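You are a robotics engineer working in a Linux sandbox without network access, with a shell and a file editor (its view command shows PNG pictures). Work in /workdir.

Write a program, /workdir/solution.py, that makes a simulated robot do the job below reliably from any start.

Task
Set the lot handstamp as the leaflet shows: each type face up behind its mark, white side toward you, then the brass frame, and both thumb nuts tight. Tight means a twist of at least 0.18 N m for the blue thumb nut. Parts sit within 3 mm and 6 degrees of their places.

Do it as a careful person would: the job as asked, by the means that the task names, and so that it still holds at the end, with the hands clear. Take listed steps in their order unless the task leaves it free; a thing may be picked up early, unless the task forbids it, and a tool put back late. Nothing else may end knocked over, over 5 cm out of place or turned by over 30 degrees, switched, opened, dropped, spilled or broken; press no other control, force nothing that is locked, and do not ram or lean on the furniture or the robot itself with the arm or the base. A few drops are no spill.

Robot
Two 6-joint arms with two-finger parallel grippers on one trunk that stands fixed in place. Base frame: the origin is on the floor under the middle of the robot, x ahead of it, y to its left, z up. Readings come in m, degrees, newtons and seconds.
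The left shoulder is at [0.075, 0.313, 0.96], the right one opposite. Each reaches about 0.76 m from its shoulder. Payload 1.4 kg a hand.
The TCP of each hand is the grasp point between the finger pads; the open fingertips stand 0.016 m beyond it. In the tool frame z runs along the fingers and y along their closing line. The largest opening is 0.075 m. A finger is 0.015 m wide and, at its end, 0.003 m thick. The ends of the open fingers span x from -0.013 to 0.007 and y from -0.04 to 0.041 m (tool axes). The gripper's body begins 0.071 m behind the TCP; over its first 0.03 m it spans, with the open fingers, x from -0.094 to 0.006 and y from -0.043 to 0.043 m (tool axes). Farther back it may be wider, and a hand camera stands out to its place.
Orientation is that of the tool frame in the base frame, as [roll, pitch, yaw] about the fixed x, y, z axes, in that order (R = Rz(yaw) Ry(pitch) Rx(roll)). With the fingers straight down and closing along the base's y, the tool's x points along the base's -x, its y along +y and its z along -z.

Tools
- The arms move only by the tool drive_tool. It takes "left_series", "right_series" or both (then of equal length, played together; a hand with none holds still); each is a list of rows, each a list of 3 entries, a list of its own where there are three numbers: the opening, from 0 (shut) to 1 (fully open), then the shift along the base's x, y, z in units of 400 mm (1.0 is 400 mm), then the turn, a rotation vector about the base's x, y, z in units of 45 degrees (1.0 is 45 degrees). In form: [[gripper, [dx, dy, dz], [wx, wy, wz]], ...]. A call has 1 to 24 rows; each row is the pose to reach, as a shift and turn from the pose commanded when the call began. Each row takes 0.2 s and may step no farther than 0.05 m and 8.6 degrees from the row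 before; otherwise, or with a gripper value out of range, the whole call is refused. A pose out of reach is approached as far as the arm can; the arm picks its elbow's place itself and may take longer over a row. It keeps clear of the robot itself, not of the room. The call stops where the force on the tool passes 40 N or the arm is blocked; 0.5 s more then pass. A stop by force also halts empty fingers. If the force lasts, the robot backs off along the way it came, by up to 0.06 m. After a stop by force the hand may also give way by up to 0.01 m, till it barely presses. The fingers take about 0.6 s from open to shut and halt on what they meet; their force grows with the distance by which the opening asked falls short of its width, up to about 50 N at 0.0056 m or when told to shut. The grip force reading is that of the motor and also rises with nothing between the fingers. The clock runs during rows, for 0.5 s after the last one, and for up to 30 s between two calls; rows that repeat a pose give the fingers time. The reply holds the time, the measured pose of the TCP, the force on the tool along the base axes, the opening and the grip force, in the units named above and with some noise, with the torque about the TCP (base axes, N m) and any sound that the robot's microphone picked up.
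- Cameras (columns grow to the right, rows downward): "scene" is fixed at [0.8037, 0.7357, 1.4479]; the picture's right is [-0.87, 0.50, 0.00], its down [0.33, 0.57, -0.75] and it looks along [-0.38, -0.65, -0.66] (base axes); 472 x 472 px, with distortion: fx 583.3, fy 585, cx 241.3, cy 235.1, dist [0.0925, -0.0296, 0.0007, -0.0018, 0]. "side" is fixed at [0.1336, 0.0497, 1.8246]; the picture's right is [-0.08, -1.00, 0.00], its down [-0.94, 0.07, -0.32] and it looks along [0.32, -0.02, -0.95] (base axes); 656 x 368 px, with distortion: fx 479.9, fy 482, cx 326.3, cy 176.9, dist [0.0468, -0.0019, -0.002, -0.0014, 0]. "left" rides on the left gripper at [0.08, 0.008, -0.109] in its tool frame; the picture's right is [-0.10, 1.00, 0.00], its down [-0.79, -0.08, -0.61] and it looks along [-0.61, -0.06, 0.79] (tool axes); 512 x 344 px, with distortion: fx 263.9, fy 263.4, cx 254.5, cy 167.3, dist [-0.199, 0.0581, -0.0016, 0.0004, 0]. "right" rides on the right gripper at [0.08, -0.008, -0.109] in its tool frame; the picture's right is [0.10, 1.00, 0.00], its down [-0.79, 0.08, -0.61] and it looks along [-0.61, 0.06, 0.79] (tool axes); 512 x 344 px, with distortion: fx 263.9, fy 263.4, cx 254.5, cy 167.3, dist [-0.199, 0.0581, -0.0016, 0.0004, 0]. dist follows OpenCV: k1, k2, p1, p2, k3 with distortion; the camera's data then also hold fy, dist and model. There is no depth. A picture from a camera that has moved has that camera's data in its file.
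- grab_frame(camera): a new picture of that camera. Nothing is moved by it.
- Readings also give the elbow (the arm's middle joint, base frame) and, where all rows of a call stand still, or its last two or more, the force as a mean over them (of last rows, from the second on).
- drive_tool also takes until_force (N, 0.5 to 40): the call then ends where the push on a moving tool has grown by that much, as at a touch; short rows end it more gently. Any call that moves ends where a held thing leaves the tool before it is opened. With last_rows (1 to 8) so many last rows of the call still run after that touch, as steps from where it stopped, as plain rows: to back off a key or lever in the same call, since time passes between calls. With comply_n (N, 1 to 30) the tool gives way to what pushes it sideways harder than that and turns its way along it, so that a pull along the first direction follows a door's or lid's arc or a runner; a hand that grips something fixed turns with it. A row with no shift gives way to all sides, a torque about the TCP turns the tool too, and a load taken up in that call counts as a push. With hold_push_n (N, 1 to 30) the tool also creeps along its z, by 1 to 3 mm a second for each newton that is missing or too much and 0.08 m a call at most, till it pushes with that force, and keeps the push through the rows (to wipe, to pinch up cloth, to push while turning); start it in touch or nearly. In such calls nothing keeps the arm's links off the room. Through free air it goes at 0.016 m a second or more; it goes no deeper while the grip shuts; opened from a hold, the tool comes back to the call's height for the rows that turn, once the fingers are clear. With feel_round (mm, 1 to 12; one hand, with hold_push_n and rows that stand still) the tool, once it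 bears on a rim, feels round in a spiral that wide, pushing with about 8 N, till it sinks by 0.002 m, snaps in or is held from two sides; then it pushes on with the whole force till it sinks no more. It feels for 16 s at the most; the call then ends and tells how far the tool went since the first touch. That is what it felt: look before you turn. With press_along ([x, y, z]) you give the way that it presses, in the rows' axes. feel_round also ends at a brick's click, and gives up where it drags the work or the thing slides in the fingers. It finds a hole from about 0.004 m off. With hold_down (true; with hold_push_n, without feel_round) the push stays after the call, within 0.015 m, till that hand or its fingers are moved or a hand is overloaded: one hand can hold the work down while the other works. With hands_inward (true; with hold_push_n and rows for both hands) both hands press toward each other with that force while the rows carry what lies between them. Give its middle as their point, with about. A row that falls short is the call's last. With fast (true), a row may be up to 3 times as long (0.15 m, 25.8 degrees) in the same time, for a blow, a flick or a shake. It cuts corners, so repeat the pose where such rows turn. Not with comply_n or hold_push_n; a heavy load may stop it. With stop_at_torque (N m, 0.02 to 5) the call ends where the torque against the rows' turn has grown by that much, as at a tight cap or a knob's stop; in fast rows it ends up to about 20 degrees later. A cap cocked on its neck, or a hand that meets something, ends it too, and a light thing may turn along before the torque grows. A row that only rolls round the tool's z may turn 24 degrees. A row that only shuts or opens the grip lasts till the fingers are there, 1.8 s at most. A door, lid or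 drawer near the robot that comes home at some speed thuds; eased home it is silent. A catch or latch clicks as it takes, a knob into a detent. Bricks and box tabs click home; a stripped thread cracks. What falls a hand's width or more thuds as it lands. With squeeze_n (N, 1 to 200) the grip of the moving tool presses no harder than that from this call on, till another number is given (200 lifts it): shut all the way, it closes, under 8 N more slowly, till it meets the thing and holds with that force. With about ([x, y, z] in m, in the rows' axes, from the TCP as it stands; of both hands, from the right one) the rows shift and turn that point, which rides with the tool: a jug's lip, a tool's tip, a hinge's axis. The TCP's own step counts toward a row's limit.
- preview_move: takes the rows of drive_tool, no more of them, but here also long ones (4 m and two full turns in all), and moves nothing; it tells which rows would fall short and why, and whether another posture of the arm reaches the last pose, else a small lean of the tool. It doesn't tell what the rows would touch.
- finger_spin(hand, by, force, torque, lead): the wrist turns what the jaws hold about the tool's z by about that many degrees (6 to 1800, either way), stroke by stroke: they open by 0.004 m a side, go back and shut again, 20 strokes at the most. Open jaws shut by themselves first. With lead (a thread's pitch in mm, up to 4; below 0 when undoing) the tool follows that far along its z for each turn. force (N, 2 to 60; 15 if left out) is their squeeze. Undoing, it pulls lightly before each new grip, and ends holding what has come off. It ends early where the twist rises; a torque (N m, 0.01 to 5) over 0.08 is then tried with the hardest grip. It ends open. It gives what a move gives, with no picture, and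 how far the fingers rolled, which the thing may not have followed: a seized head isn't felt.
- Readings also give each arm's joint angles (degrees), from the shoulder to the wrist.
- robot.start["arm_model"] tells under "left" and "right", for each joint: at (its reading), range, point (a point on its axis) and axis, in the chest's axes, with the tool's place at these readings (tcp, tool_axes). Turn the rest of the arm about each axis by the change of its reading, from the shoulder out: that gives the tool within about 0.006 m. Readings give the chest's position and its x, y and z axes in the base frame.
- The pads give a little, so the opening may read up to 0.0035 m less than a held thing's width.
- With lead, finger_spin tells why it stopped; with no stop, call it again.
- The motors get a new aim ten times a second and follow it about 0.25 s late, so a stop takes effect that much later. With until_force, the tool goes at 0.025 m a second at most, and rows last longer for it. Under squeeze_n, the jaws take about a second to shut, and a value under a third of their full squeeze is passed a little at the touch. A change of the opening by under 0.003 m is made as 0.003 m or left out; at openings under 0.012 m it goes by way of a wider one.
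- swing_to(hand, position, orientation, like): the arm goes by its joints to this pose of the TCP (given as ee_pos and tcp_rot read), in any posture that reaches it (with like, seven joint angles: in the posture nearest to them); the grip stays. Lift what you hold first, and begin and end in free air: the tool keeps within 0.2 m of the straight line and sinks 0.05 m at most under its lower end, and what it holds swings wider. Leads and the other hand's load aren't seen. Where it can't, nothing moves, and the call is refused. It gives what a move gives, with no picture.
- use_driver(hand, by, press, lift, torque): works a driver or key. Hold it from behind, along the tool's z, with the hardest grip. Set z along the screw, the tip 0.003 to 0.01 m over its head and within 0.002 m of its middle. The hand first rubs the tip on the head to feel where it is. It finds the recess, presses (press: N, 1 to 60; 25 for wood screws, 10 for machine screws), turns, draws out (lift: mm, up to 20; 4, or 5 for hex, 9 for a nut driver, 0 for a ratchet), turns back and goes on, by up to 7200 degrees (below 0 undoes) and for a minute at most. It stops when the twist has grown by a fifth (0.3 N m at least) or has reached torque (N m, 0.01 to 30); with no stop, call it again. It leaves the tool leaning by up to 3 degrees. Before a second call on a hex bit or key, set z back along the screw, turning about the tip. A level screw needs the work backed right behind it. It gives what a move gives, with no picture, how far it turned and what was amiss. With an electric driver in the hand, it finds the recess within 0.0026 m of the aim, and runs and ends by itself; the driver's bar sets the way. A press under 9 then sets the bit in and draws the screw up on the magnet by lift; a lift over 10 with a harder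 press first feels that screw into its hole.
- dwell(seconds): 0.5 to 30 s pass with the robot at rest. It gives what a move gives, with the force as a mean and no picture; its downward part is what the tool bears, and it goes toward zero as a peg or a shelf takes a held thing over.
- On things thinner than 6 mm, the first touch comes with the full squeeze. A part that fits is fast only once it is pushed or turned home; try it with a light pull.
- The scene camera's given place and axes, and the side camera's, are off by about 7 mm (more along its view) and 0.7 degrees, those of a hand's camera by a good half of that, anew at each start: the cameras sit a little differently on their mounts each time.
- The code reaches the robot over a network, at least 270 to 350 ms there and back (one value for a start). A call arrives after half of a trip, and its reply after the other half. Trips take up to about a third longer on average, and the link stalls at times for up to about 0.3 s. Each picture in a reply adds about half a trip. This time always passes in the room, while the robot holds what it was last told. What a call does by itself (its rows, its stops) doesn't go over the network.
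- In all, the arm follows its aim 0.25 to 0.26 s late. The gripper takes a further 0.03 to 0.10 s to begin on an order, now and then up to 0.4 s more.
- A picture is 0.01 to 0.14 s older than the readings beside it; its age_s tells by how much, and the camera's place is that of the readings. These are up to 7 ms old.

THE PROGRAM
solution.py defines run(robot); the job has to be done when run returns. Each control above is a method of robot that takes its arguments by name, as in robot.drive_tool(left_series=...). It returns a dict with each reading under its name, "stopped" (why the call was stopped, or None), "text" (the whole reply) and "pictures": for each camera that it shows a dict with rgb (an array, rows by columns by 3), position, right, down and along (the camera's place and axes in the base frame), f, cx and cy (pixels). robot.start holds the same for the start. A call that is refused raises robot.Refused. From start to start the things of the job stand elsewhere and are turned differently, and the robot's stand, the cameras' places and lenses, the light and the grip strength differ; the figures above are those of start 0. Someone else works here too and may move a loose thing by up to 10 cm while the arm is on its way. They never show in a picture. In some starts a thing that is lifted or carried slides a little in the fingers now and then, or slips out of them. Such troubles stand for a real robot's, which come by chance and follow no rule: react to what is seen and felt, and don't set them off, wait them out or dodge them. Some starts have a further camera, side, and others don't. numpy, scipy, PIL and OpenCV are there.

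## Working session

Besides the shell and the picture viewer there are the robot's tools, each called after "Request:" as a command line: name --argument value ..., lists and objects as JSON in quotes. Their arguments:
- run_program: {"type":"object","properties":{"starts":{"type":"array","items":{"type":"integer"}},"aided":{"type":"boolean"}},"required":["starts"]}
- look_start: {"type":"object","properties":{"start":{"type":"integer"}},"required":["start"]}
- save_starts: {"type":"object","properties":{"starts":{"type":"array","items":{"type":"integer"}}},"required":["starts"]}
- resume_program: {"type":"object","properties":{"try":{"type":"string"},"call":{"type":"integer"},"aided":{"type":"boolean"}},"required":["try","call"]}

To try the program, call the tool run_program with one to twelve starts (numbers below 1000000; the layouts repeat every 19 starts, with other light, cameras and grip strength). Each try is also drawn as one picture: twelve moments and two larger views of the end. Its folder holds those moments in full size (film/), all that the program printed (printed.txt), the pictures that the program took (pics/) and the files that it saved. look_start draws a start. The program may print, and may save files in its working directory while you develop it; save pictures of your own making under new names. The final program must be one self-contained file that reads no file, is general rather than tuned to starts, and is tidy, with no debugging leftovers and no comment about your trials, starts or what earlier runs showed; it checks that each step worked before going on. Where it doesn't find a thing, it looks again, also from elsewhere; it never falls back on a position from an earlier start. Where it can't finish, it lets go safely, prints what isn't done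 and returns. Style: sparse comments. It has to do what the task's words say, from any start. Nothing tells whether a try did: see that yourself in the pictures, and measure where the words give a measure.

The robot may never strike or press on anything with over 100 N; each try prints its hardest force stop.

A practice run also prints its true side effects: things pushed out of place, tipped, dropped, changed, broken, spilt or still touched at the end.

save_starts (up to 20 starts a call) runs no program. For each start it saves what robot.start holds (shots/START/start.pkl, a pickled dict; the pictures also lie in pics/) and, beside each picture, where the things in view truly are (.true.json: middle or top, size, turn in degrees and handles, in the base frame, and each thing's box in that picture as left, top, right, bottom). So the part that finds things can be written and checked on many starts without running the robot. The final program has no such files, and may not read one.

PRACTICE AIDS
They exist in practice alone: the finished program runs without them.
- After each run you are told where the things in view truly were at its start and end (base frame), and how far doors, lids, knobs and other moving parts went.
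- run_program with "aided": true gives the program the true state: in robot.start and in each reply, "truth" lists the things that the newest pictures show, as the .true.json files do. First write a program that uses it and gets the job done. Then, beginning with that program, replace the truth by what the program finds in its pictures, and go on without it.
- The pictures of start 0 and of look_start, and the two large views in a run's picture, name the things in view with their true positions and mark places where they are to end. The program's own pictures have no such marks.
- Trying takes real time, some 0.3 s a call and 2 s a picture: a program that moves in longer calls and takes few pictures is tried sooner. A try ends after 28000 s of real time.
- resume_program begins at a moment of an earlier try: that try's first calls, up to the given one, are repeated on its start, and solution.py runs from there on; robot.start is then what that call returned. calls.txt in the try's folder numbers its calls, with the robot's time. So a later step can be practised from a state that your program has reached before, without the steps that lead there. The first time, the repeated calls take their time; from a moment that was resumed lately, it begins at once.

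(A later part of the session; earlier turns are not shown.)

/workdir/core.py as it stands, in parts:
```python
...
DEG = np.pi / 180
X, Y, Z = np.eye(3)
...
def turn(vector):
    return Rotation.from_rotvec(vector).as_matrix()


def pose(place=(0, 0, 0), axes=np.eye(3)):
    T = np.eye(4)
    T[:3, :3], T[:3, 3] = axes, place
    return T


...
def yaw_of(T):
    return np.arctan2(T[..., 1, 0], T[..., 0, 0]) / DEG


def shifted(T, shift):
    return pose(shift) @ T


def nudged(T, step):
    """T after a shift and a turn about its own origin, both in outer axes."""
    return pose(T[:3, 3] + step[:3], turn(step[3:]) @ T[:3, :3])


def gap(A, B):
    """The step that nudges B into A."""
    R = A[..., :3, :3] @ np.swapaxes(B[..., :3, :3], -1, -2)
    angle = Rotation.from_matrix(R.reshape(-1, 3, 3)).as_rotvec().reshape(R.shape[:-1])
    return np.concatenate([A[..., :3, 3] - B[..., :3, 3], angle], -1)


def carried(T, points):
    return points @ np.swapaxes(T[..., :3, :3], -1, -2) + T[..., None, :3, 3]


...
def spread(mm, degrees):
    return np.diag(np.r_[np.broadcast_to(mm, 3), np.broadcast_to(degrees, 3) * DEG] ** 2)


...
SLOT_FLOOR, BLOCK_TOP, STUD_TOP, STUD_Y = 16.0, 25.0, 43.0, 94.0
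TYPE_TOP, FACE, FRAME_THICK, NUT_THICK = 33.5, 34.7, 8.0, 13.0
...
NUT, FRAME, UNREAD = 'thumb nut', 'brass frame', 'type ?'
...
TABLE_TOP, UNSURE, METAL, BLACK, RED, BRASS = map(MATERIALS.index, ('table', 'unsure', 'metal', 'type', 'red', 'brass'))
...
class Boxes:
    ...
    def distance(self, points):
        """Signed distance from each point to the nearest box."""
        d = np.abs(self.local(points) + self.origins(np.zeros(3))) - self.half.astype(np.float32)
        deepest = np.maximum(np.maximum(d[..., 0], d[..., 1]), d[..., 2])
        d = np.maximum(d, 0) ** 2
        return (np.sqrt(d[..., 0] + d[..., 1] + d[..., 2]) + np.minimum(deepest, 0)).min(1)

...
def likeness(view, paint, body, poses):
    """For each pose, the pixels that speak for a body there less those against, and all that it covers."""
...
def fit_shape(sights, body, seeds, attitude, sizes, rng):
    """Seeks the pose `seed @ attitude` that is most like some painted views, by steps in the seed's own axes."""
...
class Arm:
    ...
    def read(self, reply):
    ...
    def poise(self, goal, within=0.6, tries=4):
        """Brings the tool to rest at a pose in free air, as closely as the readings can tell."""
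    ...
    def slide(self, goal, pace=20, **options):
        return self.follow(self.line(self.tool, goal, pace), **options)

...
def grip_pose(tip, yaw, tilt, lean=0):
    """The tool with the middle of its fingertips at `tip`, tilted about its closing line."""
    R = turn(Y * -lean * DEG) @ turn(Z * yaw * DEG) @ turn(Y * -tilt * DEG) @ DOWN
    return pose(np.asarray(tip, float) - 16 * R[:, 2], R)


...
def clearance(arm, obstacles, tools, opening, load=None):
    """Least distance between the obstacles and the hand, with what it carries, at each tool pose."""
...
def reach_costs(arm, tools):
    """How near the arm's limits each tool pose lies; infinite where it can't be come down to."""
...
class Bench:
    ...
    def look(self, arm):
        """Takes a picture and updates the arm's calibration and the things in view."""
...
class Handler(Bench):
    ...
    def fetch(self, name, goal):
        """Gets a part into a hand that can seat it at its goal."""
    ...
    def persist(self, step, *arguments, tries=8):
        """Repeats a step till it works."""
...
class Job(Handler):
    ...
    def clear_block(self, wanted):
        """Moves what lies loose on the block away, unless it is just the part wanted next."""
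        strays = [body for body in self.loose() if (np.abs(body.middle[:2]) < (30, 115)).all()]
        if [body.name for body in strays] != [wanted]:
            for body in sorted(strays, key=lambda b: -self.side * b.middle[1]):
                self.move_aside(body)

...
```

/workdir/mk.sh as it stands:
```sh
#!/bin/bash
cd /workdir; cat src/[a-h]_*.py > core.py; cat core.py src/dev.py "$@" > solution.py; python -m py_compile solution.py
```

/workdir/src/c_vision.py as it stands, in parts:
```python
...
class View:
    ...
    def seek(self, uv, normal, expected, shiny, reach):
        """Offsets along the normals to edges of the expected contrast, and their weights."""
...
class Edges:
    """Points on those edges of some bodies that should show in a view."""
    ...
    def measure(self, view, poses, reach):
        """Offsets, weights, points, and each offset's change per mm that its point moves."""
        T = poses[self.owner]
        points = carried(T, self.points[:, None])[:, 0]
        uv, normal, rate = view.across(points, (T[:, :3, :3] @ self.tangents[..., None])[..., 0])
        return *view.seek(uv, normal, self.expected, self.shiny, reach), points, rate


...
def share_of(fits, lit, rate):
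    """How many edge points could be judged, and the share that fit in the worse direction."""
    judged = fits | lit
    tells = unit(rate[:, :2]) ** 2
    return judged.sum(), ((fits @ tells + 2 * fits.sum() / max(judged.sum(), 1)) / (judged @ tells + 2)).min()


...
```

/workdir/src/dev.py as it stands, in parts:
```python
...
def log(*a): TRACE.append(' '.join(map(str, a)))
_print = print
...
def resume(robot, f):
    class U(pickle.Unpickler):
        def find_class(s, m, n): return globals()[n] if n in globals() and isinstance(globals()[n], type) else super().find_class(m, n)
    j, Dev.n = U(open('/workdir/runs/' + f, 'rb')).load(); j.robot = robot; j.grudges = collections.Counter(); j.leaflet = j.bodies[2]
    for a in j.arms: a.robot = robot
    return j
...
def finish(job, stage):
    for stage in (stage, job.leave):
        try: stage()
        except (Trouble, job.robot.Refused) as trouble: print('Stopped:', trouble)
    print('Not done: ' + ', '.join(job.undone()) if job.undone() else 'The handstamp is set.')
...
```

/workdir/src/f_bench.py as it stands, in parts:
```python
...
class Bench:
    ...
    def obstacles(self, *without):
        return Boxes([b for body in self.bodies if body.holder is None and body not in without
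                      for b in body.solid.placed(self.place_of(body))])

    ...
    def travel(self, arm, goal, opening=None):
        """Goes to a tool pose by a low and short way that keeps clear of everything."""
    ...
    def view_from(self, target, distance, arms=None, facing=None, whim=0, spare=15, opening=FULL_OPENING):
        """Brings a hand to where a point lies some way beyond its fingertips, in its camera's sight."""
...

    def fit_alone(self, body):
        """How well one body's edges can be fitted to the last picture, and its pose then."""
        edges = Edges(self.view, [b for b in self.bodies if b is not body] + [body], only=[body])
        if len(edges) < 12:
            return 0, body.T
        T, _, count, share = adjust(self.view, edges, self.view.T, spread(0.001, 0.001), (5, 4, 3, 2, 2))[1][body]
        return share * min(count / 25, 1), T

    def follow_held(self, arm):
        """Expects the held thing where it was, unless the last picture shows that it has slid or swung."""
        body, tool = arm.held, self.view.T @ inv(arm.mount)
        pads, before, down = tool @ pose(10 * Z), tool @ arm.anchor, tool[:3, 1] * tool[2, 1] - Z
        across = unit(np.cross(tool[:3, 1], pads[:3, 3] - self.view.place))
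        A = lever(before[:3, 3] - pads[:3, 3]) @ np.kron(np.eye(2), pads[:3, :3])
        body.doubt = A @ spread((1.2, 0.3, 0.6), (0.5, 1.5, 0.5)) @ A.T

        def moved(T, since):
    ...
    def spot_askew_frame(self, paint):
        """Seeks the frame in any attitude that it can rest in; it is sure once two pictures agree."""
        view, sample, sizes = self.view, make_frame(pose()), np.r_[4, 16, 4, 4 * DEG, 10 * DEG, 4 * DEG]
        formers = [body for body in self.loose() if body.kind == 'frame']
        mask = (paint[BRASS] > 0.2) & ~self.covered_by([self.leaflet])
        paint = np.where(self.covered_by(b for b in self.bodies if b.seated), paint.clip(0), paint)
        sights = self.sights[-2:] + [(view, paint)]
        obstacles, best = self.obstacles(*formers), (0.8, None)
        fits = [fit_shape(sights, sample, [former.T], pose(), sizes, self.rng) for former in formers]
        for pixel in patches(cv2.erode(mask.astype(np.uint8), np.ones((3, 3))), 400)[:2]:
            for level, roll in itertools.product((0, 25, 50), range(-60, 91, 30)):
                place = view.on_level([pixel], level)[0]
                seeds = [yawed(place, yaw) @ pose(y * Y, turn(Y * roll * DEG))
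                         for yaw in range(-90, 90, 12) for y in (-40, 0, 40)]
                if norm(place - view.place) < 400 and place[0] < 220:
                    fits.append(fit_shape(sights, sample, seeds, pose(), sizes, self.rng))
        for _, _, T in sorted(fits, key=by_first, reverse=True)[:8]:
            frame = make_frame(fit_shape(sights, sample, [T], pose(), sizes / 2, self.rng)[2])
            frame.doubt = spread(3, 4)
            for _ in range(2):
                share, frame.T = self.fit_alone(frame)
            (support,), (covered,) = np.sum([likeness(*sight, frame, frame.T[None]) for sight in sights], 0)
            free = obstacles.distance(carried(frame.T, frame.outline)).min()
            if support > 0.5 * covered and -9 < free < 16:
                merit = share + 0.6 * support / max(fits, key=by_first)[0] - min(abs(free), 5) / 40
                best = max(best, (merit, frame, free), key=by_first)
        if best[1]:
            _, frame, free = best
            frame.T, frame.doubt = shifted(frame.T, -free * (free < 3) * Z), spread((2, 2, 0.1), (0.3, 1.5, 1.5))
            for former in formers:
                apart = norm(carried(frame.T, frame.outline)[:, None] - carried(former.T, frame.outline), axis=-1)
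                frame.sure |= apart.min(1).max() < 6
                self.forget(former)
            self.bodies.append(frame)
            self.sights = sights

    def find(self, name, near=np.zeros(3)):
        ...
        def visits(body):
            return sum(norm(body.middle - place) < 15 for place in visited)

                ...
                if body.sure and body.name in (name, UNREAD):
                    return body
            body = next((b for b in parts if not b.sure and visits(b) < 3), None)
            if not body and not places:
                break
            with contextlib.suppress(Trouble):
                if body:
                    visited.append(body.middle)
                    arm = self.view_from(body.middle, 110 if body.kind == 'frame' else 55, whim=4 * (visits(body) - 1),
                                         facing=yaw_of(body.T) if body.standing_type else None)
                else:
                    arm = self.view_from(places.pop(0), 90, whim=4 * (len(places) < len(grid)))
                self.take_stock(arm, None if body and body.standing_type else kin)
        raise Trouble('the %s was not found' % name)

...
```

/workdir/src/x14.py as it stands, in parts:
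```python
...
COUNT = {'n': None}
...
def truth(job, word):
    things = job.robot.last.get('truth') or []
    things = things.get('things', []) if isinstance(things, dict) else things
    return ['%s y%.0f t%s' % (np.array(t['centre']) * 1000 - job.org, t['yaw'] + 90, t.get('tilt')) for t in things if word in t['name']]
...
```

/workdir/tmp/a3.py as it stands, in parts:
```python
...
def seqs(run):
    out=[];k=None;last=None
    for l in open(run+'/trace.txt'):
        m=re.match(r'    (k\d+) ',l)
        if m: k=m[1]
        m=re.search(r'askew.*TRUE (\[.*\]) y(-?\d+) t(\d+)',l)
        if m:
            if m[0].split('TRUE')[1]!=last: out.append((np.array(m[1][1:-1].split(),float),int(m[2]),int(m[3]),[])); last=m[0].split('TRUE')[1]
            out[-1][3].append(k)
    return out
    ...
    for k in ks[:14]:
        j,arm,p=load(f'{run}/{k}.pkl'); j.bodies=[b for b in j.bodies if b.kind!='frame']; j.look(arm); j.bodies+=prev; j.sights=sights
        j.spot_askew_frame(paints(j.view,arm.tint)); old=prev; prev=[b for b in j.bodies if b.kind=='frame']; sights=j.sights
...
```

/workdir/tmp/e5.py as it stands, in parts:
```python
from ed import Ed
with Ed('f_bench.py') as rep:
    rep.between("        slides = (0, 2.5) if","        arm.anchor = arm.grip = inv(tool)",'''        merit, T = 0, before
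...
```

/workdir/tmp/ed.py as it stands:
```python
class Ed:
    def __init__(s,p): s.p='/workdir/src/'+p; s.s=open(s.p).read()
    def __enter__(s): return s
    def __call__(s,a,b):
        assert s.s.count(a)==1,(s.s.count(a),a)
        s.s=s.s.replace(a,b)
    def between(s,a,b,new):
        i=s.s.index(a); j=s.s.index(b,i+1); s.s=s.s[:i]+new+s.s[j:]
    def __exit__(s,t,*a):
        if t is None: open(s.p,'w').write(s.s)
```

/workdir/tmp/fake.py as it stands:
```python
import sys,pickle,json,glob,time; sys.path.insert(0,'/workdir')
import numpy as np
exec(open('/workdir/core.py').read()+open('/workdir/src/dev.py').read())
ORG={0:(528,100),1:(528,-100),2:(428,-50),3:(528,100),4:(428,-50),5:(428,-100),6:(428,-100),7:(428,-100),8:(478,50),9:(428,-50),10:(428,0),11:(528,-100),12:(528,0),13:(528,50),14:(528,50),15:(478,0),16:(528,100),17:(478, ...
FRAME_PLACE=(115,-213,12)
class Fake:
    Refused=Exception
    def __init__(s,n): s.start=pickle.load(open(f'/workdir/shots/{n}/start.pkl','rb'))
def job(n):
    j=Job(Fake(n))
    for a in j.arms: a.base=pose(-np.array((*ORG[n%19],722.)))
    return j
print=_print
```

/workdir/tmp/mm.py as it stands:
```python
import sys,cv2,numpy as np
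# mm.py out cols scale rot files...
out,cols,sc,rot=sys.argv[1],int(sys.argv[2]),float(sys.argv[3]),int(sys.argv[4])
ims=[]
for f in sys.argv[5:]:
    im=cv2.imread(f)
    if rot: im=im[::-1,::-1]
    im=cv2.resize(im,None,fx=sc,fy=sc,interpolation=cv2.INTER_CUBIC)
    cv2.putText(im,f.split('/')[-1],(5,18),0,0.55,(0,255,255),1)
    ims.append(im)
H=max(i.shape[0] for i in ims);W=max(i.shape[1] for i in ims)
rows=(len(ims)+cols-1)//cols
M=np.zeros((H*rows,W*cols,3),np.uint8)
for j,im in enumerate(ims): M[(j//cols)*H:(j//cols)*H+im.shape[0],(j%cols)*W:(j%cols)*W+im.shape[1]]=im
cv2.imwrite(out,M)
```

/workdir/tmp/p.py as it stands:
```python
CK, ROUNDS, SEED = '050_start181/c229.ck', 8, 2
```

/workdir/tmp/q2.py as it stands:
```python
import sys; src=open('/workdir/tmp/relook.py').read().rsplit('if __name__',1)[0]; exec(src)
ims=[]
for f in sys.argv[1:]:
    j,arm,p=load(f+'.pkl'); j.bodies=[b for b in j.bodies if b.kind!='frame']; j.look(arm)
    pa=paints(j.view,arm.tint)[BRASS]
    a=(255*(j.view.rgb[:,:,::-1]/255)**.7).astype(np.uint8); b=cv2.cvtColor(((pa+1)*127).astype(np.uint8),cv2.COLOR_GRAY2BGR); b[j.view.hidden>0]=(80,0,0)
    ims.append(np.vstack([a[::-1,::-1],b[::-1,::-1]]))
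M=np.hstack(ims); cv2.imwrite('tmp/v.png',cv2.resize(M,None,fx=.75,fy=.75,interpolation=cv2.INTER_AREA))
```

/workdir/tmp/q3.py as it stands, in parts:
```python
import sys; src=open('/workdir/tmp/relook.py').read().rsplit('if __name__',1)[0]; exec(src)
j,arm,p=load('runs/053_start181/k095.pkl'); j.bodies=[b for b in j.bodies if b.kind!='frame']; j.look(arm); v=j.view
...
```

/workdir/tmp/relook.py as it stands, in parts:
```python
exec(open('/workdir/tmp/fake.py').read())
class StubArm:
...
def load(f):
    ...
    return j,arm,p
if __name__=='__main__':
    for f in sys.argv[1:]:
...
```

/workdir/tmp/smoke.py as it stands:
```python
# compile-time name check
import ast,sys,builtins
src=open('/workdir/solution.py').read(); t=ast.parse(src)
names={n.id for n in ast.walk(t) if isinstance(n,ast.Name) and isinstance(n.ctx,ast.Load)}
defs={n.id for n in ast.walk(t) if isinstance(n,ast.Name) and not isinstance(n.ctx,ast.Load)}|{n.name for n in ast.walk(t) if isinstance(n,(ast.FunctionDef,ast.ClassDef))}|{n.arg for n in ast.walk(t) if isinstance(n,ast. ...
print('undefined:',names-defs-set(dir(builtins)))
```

```bash
cd /workdir && sed -n 60,215p src/c_vision.py
```

```text
    def sample(self, uv, image=None):
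        uv = uv.astype(np.float32)
        return cv2.remap(self.smooth if image is None else image, uv[..., 0], uv[..., 1], cv2.INTER_CUBIC,
                         borderMode=cv2.BORDER_REPLICATE)

    def across(self, points, tangents):
        """Pixels of edge points, the edges' normals there, and pixels moved per mm."""
        uv = self.project(points)
        motion = np.stack([self.project(points + 0.01 * axis) - uv for axis in np.eye(3)], 1) / 0.01
        along = unit(np.einsum('nk,nkj->nj', tangents, motion))
        normal = np.c_[-along[:, 1], along[:, 0]]
        return uv, normal, np.einsum('nkj,nj->nk', motion, normal)

    def seek(self, uv, normal, expected, shiny, reach):
        """Offsets along the normals to edges of the expected contrast, and their weights."""
        steps = np.arange(-reach - 2, reach + 2.01, 0.5)
        line = uv[:, None] + steps[None, :, None] * normal[:, None]
        side = np.c_[normal[:, 1], -normal[:, 0]][:, None]
        profile = sum(self.sample(line + k * side) for k in (-1, 0, 1)) / 3
        logs = np.log(np.maximum(profile, 0) + 8)
        found = (logs[:, 6:] - logs[:, :-6]) @ CONTRAST.T
        alike = (unit(found) * unit(expected)[:, None]).sum(2) > 0.4
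        same_hue = (unit(found[..., 1:]) * unit(expected[:, 1:])[:, None]).sum(2) > 0.6
        good = (norm(found, axis=2) > 0.12) & (alike | (shiny != 0)[:, None] & same_hue | (shiny[:, None] * found[..., 0] > 0.7))
        slope = norm(profile[:, 4:-2] - profile[:, 2:-4], axis=2)
        before, here, after = slope[:, :-2], slope[:, 1:-1], slope[:, 2:]
        peak = (here >= before) & (here > after) & (here > 4) & good[:, 1:-1]
        offset = steps[4:-4] + 0.25 * (after - before) / np.maximum(2 * here - before - after, 1e-6)
        merit = np.minimum(here / (slope.max(1, keepdims=True) + 1e-6), 0.6)
        merit = np.where(peak, merit * np.exp(-0.85 * np.minimum((offset / reach) ** 2, 9)), 0)
        each, best = np.arange(len(uv)), merit.argmax(1)
        weight = (merit[each, best] > 0) * np.minimum(here[each, best] / 25, 1)
        offset = np.where(weight > 0, offset[each, best], reach)
        middle = len(steps) // 2
        self.lit = profile[:, middle - 4:middle + 5].max((1, 2)) > 32
        return offset, weight


class Edges:
    """Points on those edges of some bodies that should show in a view."""

    def __init__(self, view, bodies, spacing=3.0, only=None):
        self.bodies = bodies
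        wanted = np.array([only is None or body in only for body in bodies])
        scene = Boxes([b for body in bodies for b in body.looks.placed(body.T)])
        owner = np.repeat(np.arange(len(bodies)), [12 * len(body.looks) for body in bodies])
        ends = carried(scene.T, scene.half[:, None] * CORNERS)[:, BOX_EDGES].reshape(-1, 2, 3)
        start, span = ends[:, 0], ends[:, 1] - ends[:, 0]
        length = norm(span, axis=1)
        nearest = np.clip(((view.place - start) * span).sum(1) / length ** 2, 0, 1)
        distance = norm(start + span * nearest[:, None] - view.place, axis=1)
        count = np.minimum(length / distance * view.focal[0] / (spacing * (1 + (length > 30))), 70).astype(int)
        count *= wanted[owner] & ~np.isin(scene.material, [TABLE_TOP, UNSURE]).repeat(12)
        edge = np.repeat(np.arange(len(count)), count)
        part = (np.arange(len(edge)) - np.repeat(np.cumsum(count) - count, count) + 0.5) / count[edge]
        points, tangents, owner = start[edge] + span[edge] * part[:, None], unit(span[edge]), owner[edge]
        for i in np.flatnonzero(wanted):
            sight = carried(bodies[i].T, bodies[i].print_edges[:, 0]) - view.place
            printed = bodies[i].print_edges[view.focal[0] * norm(np.cross(sight, Y), axis=1) > 0.8 * (sight ** 2).sum(1)]
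            points = np.vstack([points, carried(bodies[i].T, printed[:, 0])])
            tangents = np.vstack([tangents, printed[:, 1] @ bodies[i].T[:3, :3].T])
            owner = np.r_[owner, np.full(len(printed), i)]
        some = np.flatnonzero(view.shows(points))
        sight = points[some] - view.place
        some = some[scene.cast(view.place, unit(sight))[0] > norm(sight, axis=1) - 0.4]
        rays = unit(points[some] - view.place)
        aside = unit(np.cross(rays, tangents[some]))
        colours, kinds = [], []
        for pixels in (-1.3, -0.15, 0.15, 1.3):
            reach, first, normal = scene.cast(view.place, rays + aside * pixels / view.focal[0])
            colours.append(LOG_COLOURS[scene.material[first], (normal[:, 2] < 0.7).astype(int)])
            kinds.append(np.where(np.isfinite(reach), scene.material[first], UNSURE))
        colours, kinds = np.array(colours), np.array(kinds)
        expected = (colours[3] - colours[0]) @ CONTRAST.T
        expected[some >= len(edge)] = X
        keep = ((kinds[0] == kinds[1]) & (kinds[2] == kinds[3]) & (kinds != UNSURE).all(0)
                & (norm(colours[0] - colours[1], axis=1) < 0.6) & (norm(colours[2] - colours[3], axis=1) < 0.6)
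                & (norm(expected, axis=1) > 0.45))
        some = some[keep]
        self.owner, self.expected = owner[some], expected[keep]
        self.shiny = (np.dot((-1, 0, 0, 1), kinds == METAL) * (kinds != BLACK).all(0))[keep]
        self.slack = (1 + (kinds == RED).any(0))[keep]
        back = inv(np.array([body.T for body in bodies]))[self.owner]
        self.points = carried(back, points[some, None])[:, 0]
        self.tangents = (back[:, :3, :3] @ tangents[some, :, None])[..., 0]

    def __len__(self):
        return len(self.owner)

    def measure(self, view, poses, reach):
        """Offsets, weights, points, and each offset's change per mm that its point moves."""
        T = poses[self.owner]
        points = carried(T, self.points[:, None])[:, 0]
        uv, normal, rate = view.across(points, (T[:, :3, :3] @ self.tangents[..., None])[..., 0])
        return *view.seek(uv, normal, self.expected, self.shiny, reach), points, rate


EDGE_WEIGHT = 2.5


def share_of(fits, lit, rate):
    """How many edge points could be judged, and the share that fit in the worse direction."""
    judged = fits | lit
    tells = unit(rate[:, :2]) ** 2
    return judged.sum(), ((fits @ tells + 2 * fits.sum() / max(judged.sum(), 1)) / (judged @ tells + 2)).min()


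def align(view, edges, expected, doubt, reaches):
    """Moves the camera alone onto the edges; gives the share of them that fit."""
    poses = np.array([body.T for body in edges.bodies])
    for reach in reaches:
        offset, weight, points, rate = edges.measure(view, poses, reach)
        weight = EDGE_WEIGHT * weight / (1 + (offset / (0.3 * reach)) ** 2) * min(1, (3 / reach) ** 2)
        J = -np.c_[rate, np.cross(points - view.place, rate)]
        view.T = nudged(view.T, solve(J.T @ (J * weight[:, None]) + inv(doubt),
                                      J.T @ (weight * offset) + solve(doubt, gap(expected, view.T))))
    return share_of(np.abs(offset) < edges.slack, view.lit, rate)[1]


def adjust(view, edges, expected, doubt, reaches):
    """Fits camera and bodies together.

    Gives the camera's doubt and, for each body in view, its pose, its doubt, how
    many of its edge points were tried and the share that fit.
    """
    seen = np.unique(edges.owner)
    poses = np.array([body.T for body in edges.bodies])
    column = 6 + 6 * np.searchsorted(seen, edges.owner)[:, None] + np.arange(6)
    held = np.array([body.holder is not None for body in edges.bodies])
    before, first = poses.copy(), view.T.copy()
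    for reach in reaches:
        offset, weight, points, rate = edges.measure(view, poses, reach)
        weight = EDGE_WEIGHT * weight / (1 + (offset / (0.3 * reach)) ** 2) * min(1, (3 / reach) ** 2)
        J = np.zeros((len(edges), 6 + 6 * len(seen)))
        J[:, :6] = -np.c_[rate, np.cross(points - view.place, rate)] * ~held[edges.owner, None]
        own = np.c_[rate, np.cross(points - poses[edges.owner, :3, 3], rate)]
        np.put_along_axis(J, column, own, 1)
        H, g = J.T @ (J * weight[:, None]), J.T @ (weight * offset)
        ride = view.T @ inv(first)
        priors = [(doubt, gap(expected, view.T))]
        priors += [(edges.bodies[i].doubt, gap(ride @ before[i] if held[i] else before[i], poses[i])) for i in seen]
        for k, (prior, pull) in enumerate(priors):
            part = slice(6 * k, 6 * k + 6)
            H[part, part] += inv(prior)
            g[part] += solve(prior, pull)
        step = solve(H, g).reshape(-1, 6)
        ride = nudged(view.T, step[0]) @ inv(view.T)
        view.T = ride @ view.T
        for i, own_step in zip(seen, step[1:]):
            poses[i] = nudged(poses[i], own_step)
            if held[i]:
                poses[i] = ride @ poses[i]
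    C = inv(H)
    fits = np.abs(offset) < edges.slack
    found = {edges.bodies[i]: (poses[i], C[6 * k:6 * k + 6, 6 * k:6 * k + 6],
                               *share_of(*(a[edges.owner == i] for a in (fits, view.lit, rate))))
```

```bash
cd /workdir && PYTHONPATH=tmp python - <<'E'
from ed import Ed
with Ed('c_vision.py') as rep:
    rep('''def adjust(view, edges''','''def fit_body(views, bodies, body, reaches=(5, 4, 3, 2, 2)):
    """Moves one body alone onto its edges in some views; gives how well they fit, and its pose."""
    sights = [(view, Edges(view, [body] + [b for b in bodies if b is not body], only=[body])) for view in views]
    sights, T, shares = [sight for sight in sights if len(sight[1]) >= 12], body.T, []
    for reach in reaches:
        H, g, shares = inv(body.doubt), solve(body.doubt, gap(body.T, T)), []
        for view, edges in sights:
            offset, weight, points, rate = edges.measure(view, T[None], reach)
            J = np.c_[rate, np.cross(points - T[:3, 3], rate)]
            H, g = H + J.T @ (J * weight[:, None]), g + J.T @ (weight * offset)
            count, share = share_of(np.abs(offset) < edges.slack, view.lit, rate)
            shares.append(share * min(count / 25, 1))
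        T = nudged(T, solve(H, g))
    return sum(shares) / len(views), T


def adjust(view, edges''')
    rep("""        return *view.seek(uv, normal, self.expected, self.shiny, reach), points, rate


EDGE_WEIGHT = 2.5
""","""        offset, weight = view.seek(uv, normal, self.expected, self.shiny, reach)
        return offset, 2.5 * weight / (1 + (offset / (0.3 * reach)) ** 2) * min(1, (3 / reach) ** 2), points, rate
""")
    rep.s=rep.s.replace("        weight = EDGE_WEIGHT * weight / (1 + (offset / (0.3 * reach)) ** 2) * min(1, (3 / reach) ** 2)\n","")
with Ed('f_bench.py') as rep:
    rep.between("    def fit_alone","    def follow_held",'''    def fit_alone(self, body):
        return fit_body([self.view], self.bodies, body)

''')
    rep("""            frame.doubt = spread(3, 4)
            for _ in range(2):
                share, frame.T = self.fit_alone(frame)
""","""            frame.doubt = spread(4, 8)
            for reaches in ((8, 6, 5, 4), (5, 4, 3), (3, 2, 2)):
                share, frame.T = fit_body([v for v, _ in sights], others, frame, reaches)
""")
    rep("""        obstacles, best = self.obstacles(*formers), (0.8, None)
""","""        obstacles, others, best = self.obstacles(*formers), [b for b in self.bodies if b not in formers], (0.8, None)
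""")
E
grep -n "EDGE_WEIGHT" src/*.py; ./mk.sh; python tmp/a3.py runs/052_start181 runs/053_start181
```

```text
052 k095 [-120.    3.   -8.] 0 1/1 4s
052 k108 [  72. -224.   11.] 22 2/-7 2/-4! 3/4 2/-1! 5/-14 4/-13! 5/2 5/11 1/-2 1/-2! 4/1 0/-1! 4/-3 94s
052 k133 [-47.  -8.  11.] 19 0/1 0/0! 5/-0 4/0! 7/-0 23s
053 k089 [  23. -223.   17.] 0 2/1 4/2 10s
053 k094 [  14. -225.   16.] 20 9/14 2/-1 1/-2! 1/-1 1/-1! 7/4 3/-6 1/-1 5/-10 1/2 0/0! 1/-10 1/-5 1/-2! 119s
053 k128 [ -81. -216.    1.] 29 1/-0 1/1! 10s
053 k138 [-128. -205.   -8.] 180 - - 3s
053 k147 [-100. -221.   -8.] 0 - - - 8s
053 k170 [-48.  -4.  11.] 162 1/1 1/1! 1/1 1/-1! 1/0 25s
053 k187 [-82.  11.   1.] 153 0/-2 1/-0! 10s
```

```bash
cd /workdir && PYTHONPATH=tmp python - <<'E'
from ed import Ed
with Ed('f_bench.py') as rep:
    rep.between("        for _, _, T in sorted(fits, key=by_first, reverse=True)[:8]:","        if best[1]:\n            _, frame, free",'''        def starts():
            for _, _, T in sorted(fits, key=by_first, reverse=True)[:6]:
                yield fit_shape(sights, sample, [T], pose(), sizes / 2, self.rng)[2]
            for roll in (-20, -10, 10, 20, -6, 6) if best[1] else ():
                yield best[1].T @ pose(FRAME_THICK * Z, turn(Y * roll * DEG)) @ pose(-FRAME_THICK * Z)

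        for frame in map(make_frame, starts()):
            frame.doubt = spread(4, 8)
            for reaches in ((8, 6, 5, 4), (5, 4, 3), (3, 2, 2)):
                share, frame.T = fit_body([v for v, _ in sights], others, frame, reaches)
            (support,), (covered,) = np.sum([likeness(*sight, frame, frame.T[None]) for sight in sights], 0)
            free = obstacles.distance(carried(frame.T, frame.outline)).min()
            if support > 0.5 * covered and -9 < free < 16:
                merit = share + 0.6 * support / max(fits, key=by_first)[0] - min(abs(free), 5) / 40
                best = max(best, (merit, frame, free), key=by_first)
''')
    rep("""                    fits.append(fit_shape(sights, sample, seeds, pose(), sizes, self.rng))
        def starts""","""                    fits.append(fit_shape(sights, sample, seeds, pose(), sizes, self.rng))

        def starts""")
E
./mk.sh; python tmp/a3.py runs/052_start181 & python tmp/a3.py runs/053_start181; wait
```

```text
052 k095 [-120.    3.   -8.] 0 1/1 4s
053 k089 [  23. -223.   17.] 0 2/1 4/2 12s
052 k108 [  72. -224.   11.] 22 2/-7 2/-4! 3/4 2/-1! 3/-13 4/-13! 5/2 6/11 1/-2 1/-2! 1/-0 0/-1! 1/-1 99s
052 k133 [-47.  -8.  11.] 19 0/1 0/0! 4/0 0/-1 0/-1! 28s
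053 k094 [  14. -225.   16.] 20 9/11 5/-4 0/-3 0/-3! 3/-2 2/-2 1/-2! - 83/62 1/3 0/0! 1/-10 1/-5 1/-2! 128s
053 k128 [ -81. -216.    1.] 29 1/-0 1/-1! 9s
053 k138 [-128. -205.   -8.] 180 - - 3s
053 k147 [-100. -221.   -8.] 0 - - - 9s
053 k170 [-48.  -4.  11.] 162 1/1 1/1! 0/1 1/-0! 1/0 26s
053 k187 [-82.  11.   1.] 153 0/-2 1/1! 9s
```

```bash
cd /workdir && python tmp/q2.py runs/052_start181/k112 runs/052_start181/k113 runs/052_start181/k114 runs/052_start181/k115
```

```text
(no output)
```

View /workdir/tmp/v.png

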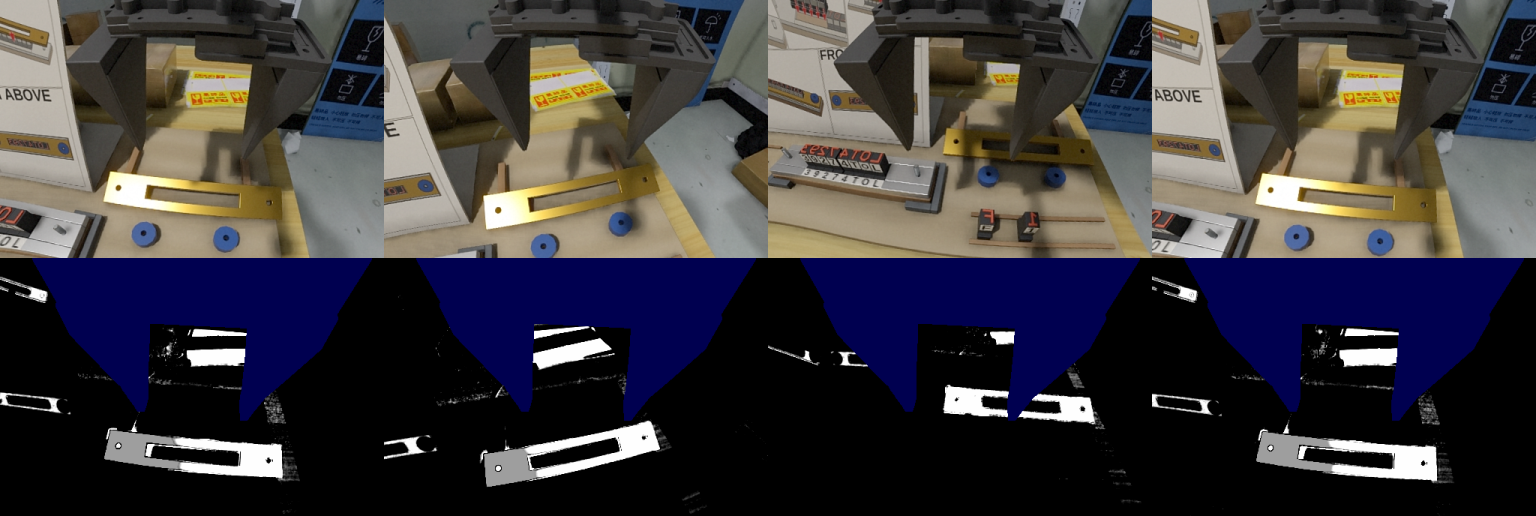

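```bash
cd /workdir && cp core.py tmp/core_before_shiny.py && PYTHONPATH=tmp python - <<'E'
from ed import Ed
with Ed('c_vision.py') as rep:
    rep("""        self.shiny = (np.dot((-1, 0, 0, 1), kinds == METAL) * (kinds != BLACK).all(0))[keep]
""","""        gloss = (kinds == METAL) + 2 * (kinds == BRASS)
        self.shiny = (np.sign(gloss[3] - gloss[0]) * (kinds != BLACK).all(0))[keep]
""")
E
./mk.sh; python tmp/a3.py runs/052_start181 & python tmp/a3.py runs/053_start181; wait
```

```text
052 k095 [-120.    3.   -8.] 0 1/1 4s
053 k089 [  23. -223.   17.] 0 2/1 4/2 11s
052 k108 [  72. -224.   11.] 22 2/-2 1/-1! 3/1 2/-0! 2/-1 2/-0! 7/4 2/-2 1/-1! 4/2 1/0! 18/19 0/-1 80s
053 k094 [  14. -225.   16.] 20 1/0 0/1! 1/-2 0/0! 5/21 1/-1 1/-1! - 78/65 0/0 0/0! 2/-6 1/-5! 15/4 93s
052 k133 [-47.  -8.  11.] 19 1/0 1/-0! 2/-0 0/-1! 3/-1 22s
053 k128 [ -81. -216.    1.] 29 1/-0 1/-1! 10s
053 k138 [-128. -205.   -8.] 180 - - 3s
053 k147 [-100. -221.   -8.] 0 - - - 7s
053 k170 [-48.  -4.  11.] 162 1/1 1/1! 1/1 1/-1! 1/1 25s
053 k187 [-82.  11.   1.] 153 0/-1 1/1! 10s
```

```bash
cd /workdir && cat > tmp/q4.py <<'E'
import sys,glob,re
core=sys.argv[1]
src=open('/workdir/tmp/relook.py').read().split("if __name__")[0].replace("open('/workdir/tmp/fake.py').read()","open('/workdir/tmp/fake.py').read().replace('/workdir/core.py',core)")
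exec(src)
rows={'held':[],'rest':[],'seat':[]}
for run in sorted(glob.glob('runs/049_*')+glob.glob('runs/050_*')):
    org=np.array((*ORG[int(run.split('start')[1])%19],722.))
    ks=[l.split()[0] for l in open(run+'/trace.txt') if re.match(r'    k\d+ ',l) and ' frame:' in l]; n=0
    for k in ks:
        j,arm,p=load(f'{run}/{k}.pkl'); fr=[b for b in j.bodies if b.kind=='frame']
        if not fr: continue
        f=fr[0]; kind='held' if f.holder else 'seat' if abs(f.T[2,3]-25)<3 else 'rest'
        if kind=='seat':
            n+=1
            if n>3: continue
        th=p['truth']; th=th['things'] if isinstance(th,dict) else th
        t=[t for t in th or [] if 'frame' in t['name']]
        if not t: continue
        try: j.look(arm)
        except Unseen: continue
        e=carried(f.T,4*Z[None])[0]-(np.array(t[0]['centre'])*1000-org)
        rows[kind].append((*e,j.found.get(f,(0,0))[1],j.share))
for k,r in rows.items():
    r=np.array(r); print(core,k,len(r),'mean',np.round(r.mean(0),2).tolist(),'sd',np.round(r.std(0),2).tolist(),'max',np.abs(r[:,:3]).max(0),'low share',(r[:,3]<0.55).sum())
E
python tmp/q4.py core.py & python tmp/q4.py tmp/core_before_shiny.py; wait
```

```text
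core.py held 127 mean [-0.38, 0.14, -0.52, 0.7, 0.79] sd [0.7, 1.02, 0.98, 0.14, 0.06] max [2.  3.8 2.8] low share 16
core.py rest 116 mean [0.09, -0.3, -0.46, 0.77, 0.78] sd [2.36, 4.95, 0.45, 0.14, 0.06] max [25.1 52.7  1.5] low share 6
core.py seat 48 mean [-0.13, 0.17, -0.8, 0.78, 0.76] sd [0.43, 0.63, 0.5, 0.12, 0.05] max [1.6 1.5 2.1] low share 2
tmp/core_before_shiny.py held 127 mean [-0.38, 0.14, -0.52, 0.67, 0.79] sd [0.7, 1.02, 0.98, 0.13, 0.06] max [2.  3.8 2.8] low share 23
tmp/core_before_shiny.py rest 116 mean [0.16, -0.4, -0.43, 0.65, 0.75] sd [2.35, 4.97, 0.42, 0.11, 0.06] max [25.1 52.7  1.5] low share 19
tmp/core_before_shiny.py seat 48 mean [-0.13, 0.18, -0.78, 0.78, 0.76] sd [0.43, 0.6, 0.53, 0.13, 0.05] max [1.6 1.5 2.1] low share 2
```

```bash
cd /workdir && PYTHONPATH=tmp python - <<'E'
from ed import Ed
with Ed('f_bench.py') as rep:
    rep("""                    arm = self.view_from(body.middle, 110 if body.kind == 'frame' else 55, whim=4 * (visits(body) - 1),
                                         facing=yaw_of(body.T) if body.standing_type else None)
""","""                    facing = yaw_of(body.T) if body.standing_type else None
                    if body.kind == 'frame':
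                        facing = yaw_of(body.T) + 90 * len(visited)
                    arm = self.view_from(body.middle, 110 if body.kind == 'frame' else 55, None, facing,
                                         4 * (visits(body) - 1))
""")
    rep("(0.3, 1.5, 1.5))","(0.3, 2.5, 1.5))")
E
cat >> src/x14.py <<'E'
def over_drops(job, rounds, seed):
    rng = np.random.default_rng(seed); goal = job.block.T @ pose(Z * BLOCK_TOP)
    def take():
        job.clear_block(FRAME); return job.fetch(FRAME, goal)
    for i in range(rounds):
        t0 = max(a.reply['clock'] for a in job.arms); arm = job.persist(take); _print('round', i, 'took %.0f s' % (max(a.reply['clock'] for a in job.arms) - t0))
        try:
            T = nudged(shifted(goal, Z * rng.uniform(31, 47)), np.r_[rng.normal(0, 3, 2), 0, 0, 0, rng.normal(0, 1.5) * DEG])
            job.travel(arm, shifted(T, 12 * Z) @ inv(arm.grip)); job.look(arm); arm.poise(T @ inv(arm.grip), tries=2); COUNT['n'] = 0
            arm.slide(shifted(T, 2 * Z) @ inv(arm.grip), 1)
        except Trouble as t: log(t)
        COUNT['n'] = None; job.persist(job.clear_hand); job.look(job.view_from(job.last_seen[FRAME] * (1, 1, 0), 130)); _print('  lies', *truth(job, 'frame'))
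    job.persist(job.set_frame); job.persist(job.spread_line); job.persist(job.inspect)
def main(robot):
    job = resume(robot, CK); finish(job, lambda: globals()[TEST](job, ROUNDS, SEED))
E
echo "TEST, CK, ROUNDS, SEED = 'over_drops', '050_start186/c226.ck', 7, 2" > tmp/p.py && ./mk.sh src/x14.py tmp/p.py && python tmp/smoke.py | tail -3
```

```text
undefined: set()
```

Request:
resume_program --try "050_start186" --call 226 --aided true

```text
start 186: the program ran to its end; ended at 667 s after 123 calls; force stops 0; side effects: none; picture: runs/054_start186/film.png
truly, at the start (base frame, m): figure nine type middle [0.433, 0.305, 0.74], turned -90.0 degrees; figure two type middle [0.433, 0.217, 0.74], turned -90.0 degrees; letter l type middle [0.433, 0.173, 0.74], turned -90.0 degrees; figure three type middle [0.495, 0.261, 0.74], turned -90.0 degrees; figure seven type middle [0.495, 0.217, 0.74], turned -90.0 degrees; figure four type middle [0.495, 0.173, 0.74], turned -90.0 degrees; letter t type middle [0.433, -0.261, 0.74], turned -90.0 degrees; letter o type middle [0.433, -0.305, 0.74], turned -90.0 degrees; brass clamp frame middle [0.593, -0.213, 0.738], turned -90.0 degrees; blue thumb nut middle [0.503, -0.195, 0.728], turned -90.0 degrees; blue thumb nut middle [0.503, -0.265, 0.728], turned -90.0 degrees; packing carton front flap middle [0.52, 0.465, 0.87], turned to 6.0 degrees (shut -90.0, open 60.0); packing carton left flap middle [0.58, 0.55, 0.866], turned to 7.0 degrees (shut -90.0, open 60.0); packing carton right flap middle [0.58, 0.38, 0.866], turned to 5.0 degrees (shut -90.0, open 60.0); packing carton middle [0.58, 0.465, 0.773], turned -90.0 degrees; packing carton back flap middle [0.639, 0.465, 0.87], turned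 to 4.0 degrees (shut -90.0, open 60.0)
truly, at the end (base frame, m): figure nine type middle [0.479, 0.036, 0.756], turned -90.0 degrees; figure two type middle [0.479, 0.022, 0.756], turned -90.0 degrees; letter l type middle [0.478, -0.05, 0.756], turned -90.0 degrees; figure three type middle [0.479, 0.05, 0.756], turned -90.0 degrees; figure seven type middle [0.479, 0.008, 0.756], turned -90.0 degrees; figure four type middle [0.479, -0.008, 0.756], turned -90.0 degrees; letter t type middle [0.479, -0.022, 0.756], turned -90.0 degrees; letter o type middle [0.479, -0.036, 0.756], turned -90.0 degrees; brass clamp frame middle [0.528, 0.002, 0.732], turned -90.0 degrees; blue thumb nut middle [0.503, -0.195, 0.728], turned -90.0 degrees; blue thumb nut middle [0.503, -0.265, 0.728], turned -90.0 degrees; packing carton front flap middle [0.52, 0.465, 0.87], turned to 6.0 degrees (shut -90.0, open 60.0); packing carton left flap middle [0.58, 0.55, 0.866], turned to 7.0 degrees (shut -90.0, open 60.0); packing carton right flap middle [0.58, 0.38, 0.866], turned to 5.0 degrees (shut -90.0, open 60.0); letter e type middle [0.433, 0.261, 0.74], turned -90.0 degrees; figure five type middle [0.495, 0.305, 0.74], turned -90.0 degrees
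truly, parts that move: packing carton front flap turns from -90 (shut) to 60 (open) degrees: 6 at the start, 6 to 6 on the way, 6 at the end; packing carton left flap turns from -90 (shut) to 60 (open) degrees: 7 at the start, 7 to 7 on the way, 7 at the end; packing carton right flap turns from -90 (shut) to 60 (open) degrees: 5 at the start, 5 to 5 on the way, 5 at the end; packing carton back flap turns from -90 (shut) to 60 (open) degrees: 4 at the start, 4 to 4 on the way, 4 at the end
round 0 took 55 s
  lies [-44.  -1.  12.] y0 t156
round 1 took 55 s
  lies [50.  2. 10.] y0 t18
Trouble: no way to take the brass frame
Trouble: no way to take the brass frame
Trouble: no way to take the brass frame
Trouble: no way to take the brass frame
Trouble: no way to take the brass frame
Trouble: no way to take the brass frame
Trouble: no way to take the brass frame
Trouble: no way to take the brass frame
Stopped: no way to take the brass frame
Not done: brass frame, a tight thumb nut, a tight thumb nut
```

```bash
cd /workdir && grep  "askew\|>>\|pick\|put " runs/054_start186/trace.txt | cut -c1-170 | head -24; ls runs/054_start186/*.ck; k=$(grep -B1 askew runs/054_start186/trace.txt | grep -o "^    k[0-9]*" | tr -d ' ' | sed -n '5p;6p'); python tmp/mm.py tmp/v.png 2 0.75 0 $(for x in $k; do echo runs/054_start186/$x.jpg; done)
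```

```text
  pick right brass frame[115.1 -211.7 11.9 | -0.1 0.0 -0.3] y-90 t10 c3.3
  put right [-125.0 -120.0 -12.0 | 0.0 0.0 10.0]
  pick left brass frame[-126.9 -120.5 -12.0 | 0.2 0.0 10.2] y-90 t10 c0.2
   askew brass frame[-42.3 -0.7 8.5 | -0.3 -23.4 0.1] TRUE [-44.  -1.  12.] y0 t156
   askew brass frame[-42.4 -0.8 8.6 | -0.2 -24.2 0.1]! TRUE [-44.  -1.  12.] y0 t156
  pick left brass frame[-42.4 -0.8 8.6 | -0.2 -24.2 0.1] y-90 t15 c14.5
  put left [-110.0 0.0 -12.0 | 0.0 0.0 0.0]
  pick left brass frame[-108.8 -4.0 -12.0 | 0.1 0.0 -0.1] y-90 t10 c0.2
   askew TRUE [50.  2. 10.] y0 t18
   askew TRUE [50.  2. 10.] y0 t18
   askew TRUE [50.  2. 10.] y0 t18
   askew TRUE [50.  2. 10.] y0 t18
   askew TRUE [50.  2. 10.] y0 t18
   askew brass frame[48.6 2.8 6.2 | -0.3 16.9 0.2] TRUE [50.  2. 10.] y0 t18
>> Trouble: no way to take the brass frame
>> Trouble: no way to take the brass frame
>> Trouble: no way to take the brass frame
>> Trouble: no way to take the brass frame
>> Trouble: no way to take the brass frame
>> Trouble: no way to take the brass frame
>> Trouble: no way to take the brass frame
>> Trouble: no way to take the brass frame
>> Stopped: no way to take the brass frame
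>> Not done: brass frame, a tight thumb nut, a tight thumb nut
runs/054_start186/c0.ck
runs/054_start186/c121.ck
runs/054_start186/c122.ck
runs/054_start186/c36.ck
runs/054_start186/c41.ck
runs/054_start186/c79.ck
runs/054_start186/c84.ck
```

View /workdir/tmp/v.png

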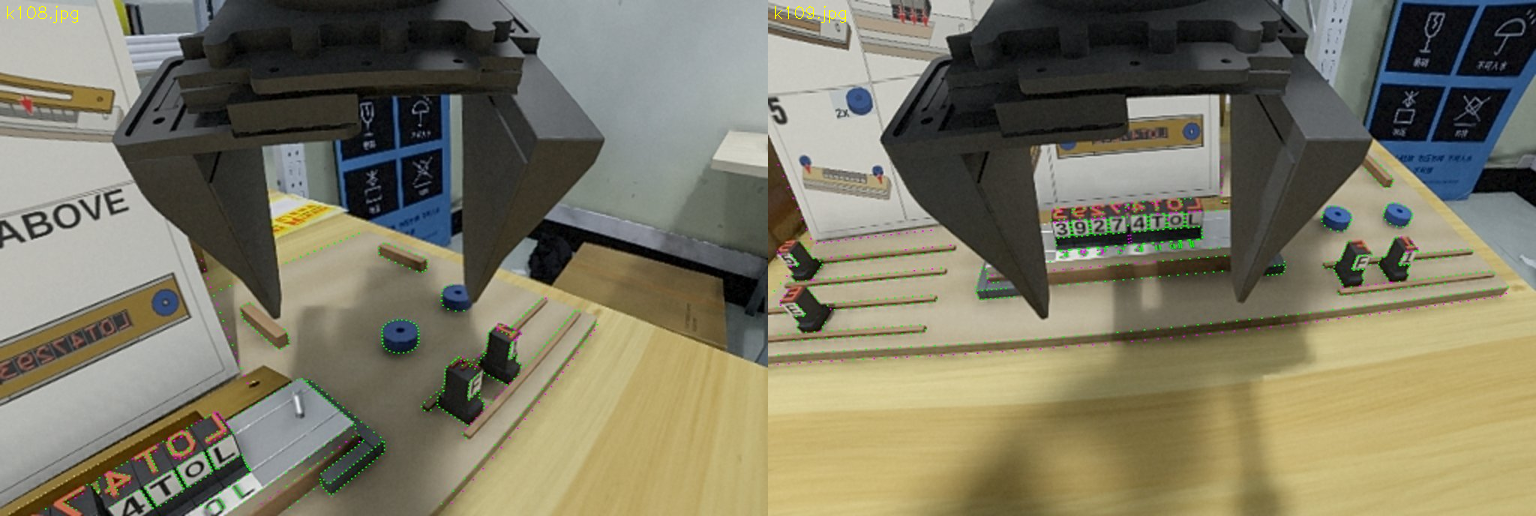

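```bash
cd /workdir && cat > tmp/q1.py <<'E'
exec(open('tmp/fake.py').read())
j=resume(Fake(15),'054_start186/c121.ck')
f=[b for b in j.bodies if b.kind=='frame'][0]; f.T=pose((48.6,2.8,6.2),turn(Y*17.5*DEG)); ob=j.obstacles(f)
def test(name,grips):
  for lay in (10,15,12,0,1):
    for a in j.arms: a.base=pose(-np.array((*ORG[lay],722.)))
    res=[]
    for a in j.arms:
        tools=f.T@np.array([g[0] for g in grips]); rc=reach_costs(a,tools)
        for (t,w,o,d),T,c in zip(grips,tools,rc):
            if np.isfinite(c): res.append((min(clearance(a,ob,[T],w)[0],clearance(a,ob,[T],o)[0]),c,a.side,d))
    res.sort(key=by_first,reverse=True); print(name,lay,sum(r[0]>0.4 for r in res),[(round(float(r[0]),1),round(float(r[1]),1),r[2][0],r[3]) for r in res[:3]])
g=[(grip_pose((14.5*side, along, 4), yaw, tilt, -side * lean) @ pose(depth * Z),12,19,(yaw,tilt,lean,side,along,depth)) for yaw, tilt, lean, side, along, depth in itertools.product((90, -90), (-20, 0, 20), range(-30, 31, 10),(-1, 1), (0, -40, 40), (0.5,2.5))]
test('bar',g)
g=[(grip_pose((off, side*83.9, z), yaw, tilt),53,66,(yaw,tilt,side,off,z)) for yaw, tilt, side, off,z in itertools.product((0,180), range(-70,71,10),(-1, 1), (-4,-2,0,2,4), (2,3.5,5))]
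test('end',g)
E
python tmp/q1.py
```

```text
bar 10 0 [(-2.3, 0.0, 'l', (-90, 20, 20, -1, 40, 0.5)), (-2.3, 0.0, 'r', (90, 20, 20, -1, 40, 0.5)), (-2.3, 0.0, 'l', (-90, 20, 20, -1, 0, 0.5))]
bar 15 0 [(-2.3, 0.0, 'l', (-90, 20, 20, -1, 40, 0.5)), (-2.3, 2.6, 'l', (-90, 20, 20, -1, 0, 0.5)), (-2.3, 4.4, 'r', (90, 20, 20, -1, 0, 0.5))]
bar 12 0 [(-2.7, 9.7, 'r', (-90, 0, 30, -1, -40, 0.5)), (-2.7, 9.7, 'l', (90, 0, 30, -1, 40, 0.5)), (-3.3, 2.3, 'r', (-90, -20, 20, -1, -40, 2.5))]
bar 0 0 [(-2.7, 4.1, 'l', (90, 0, 30, -1, -40, 0.5)), (-2.7, 2.6, 'l', (-90, 0, 30, -1, 0, 0.5)), (-2.7, 0.3, 'l', (90, 0, 30, -1, 0, 0.5))]
bar 1 0 [(-2.7, 0.0, 'r', (-90, 0, 30, -1, -40, 0.5)), (-2.7, 0.0, 'r', (90, 0, 30, -1, -40, 0.5)), (-2.7, 0.4, 'r', (-90, 0, 30, -1, 0, 0.5))]
end 10 60 [(7.0, 0.0, 'l', (0, 50, 1, 2, 5)), (7.0, 0.1, 'r', (0, 50, 1, 2, 5)), (6.9, 0.0, 'l', (0, 50, -1, 2, 5))]
end 15 30 [(7.0, 0.0, 'l', (0, 50, 1, 2, 5)), (6.9, 0.0, 'r', (0, 50, -1, 2, 5)), (6.5, 0.0, 'l', (0, 50, 1, 4, 5))]
end 12 30 [(7.0, 0.0, 'l', (0, 50, 1, 2, 5)), (6.9, 0.0, 'r', (0, 50, -1, 2, 5)), (6.5, 0.0, 'l', (0, 50, 1, 4, 5))]
end 0 30 [(7.0, 0.0, 'l', (0, 50, 1, 2, 5)), (6.9, 0.5, 'l', (0, 50, -1, 2, 5)), (6.5, 0.7, 'l', (0, 50, -1, 4, 5))]
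end 1 37 [(7.0, 1.2, 'r', (0, 50, 1, 2, 5)), (6.9, 0.0, 'r', (0, 50, -1, 2, 5)), (6.5, 0.0, 'r', (0, 50, -1, 4, 5))]
```

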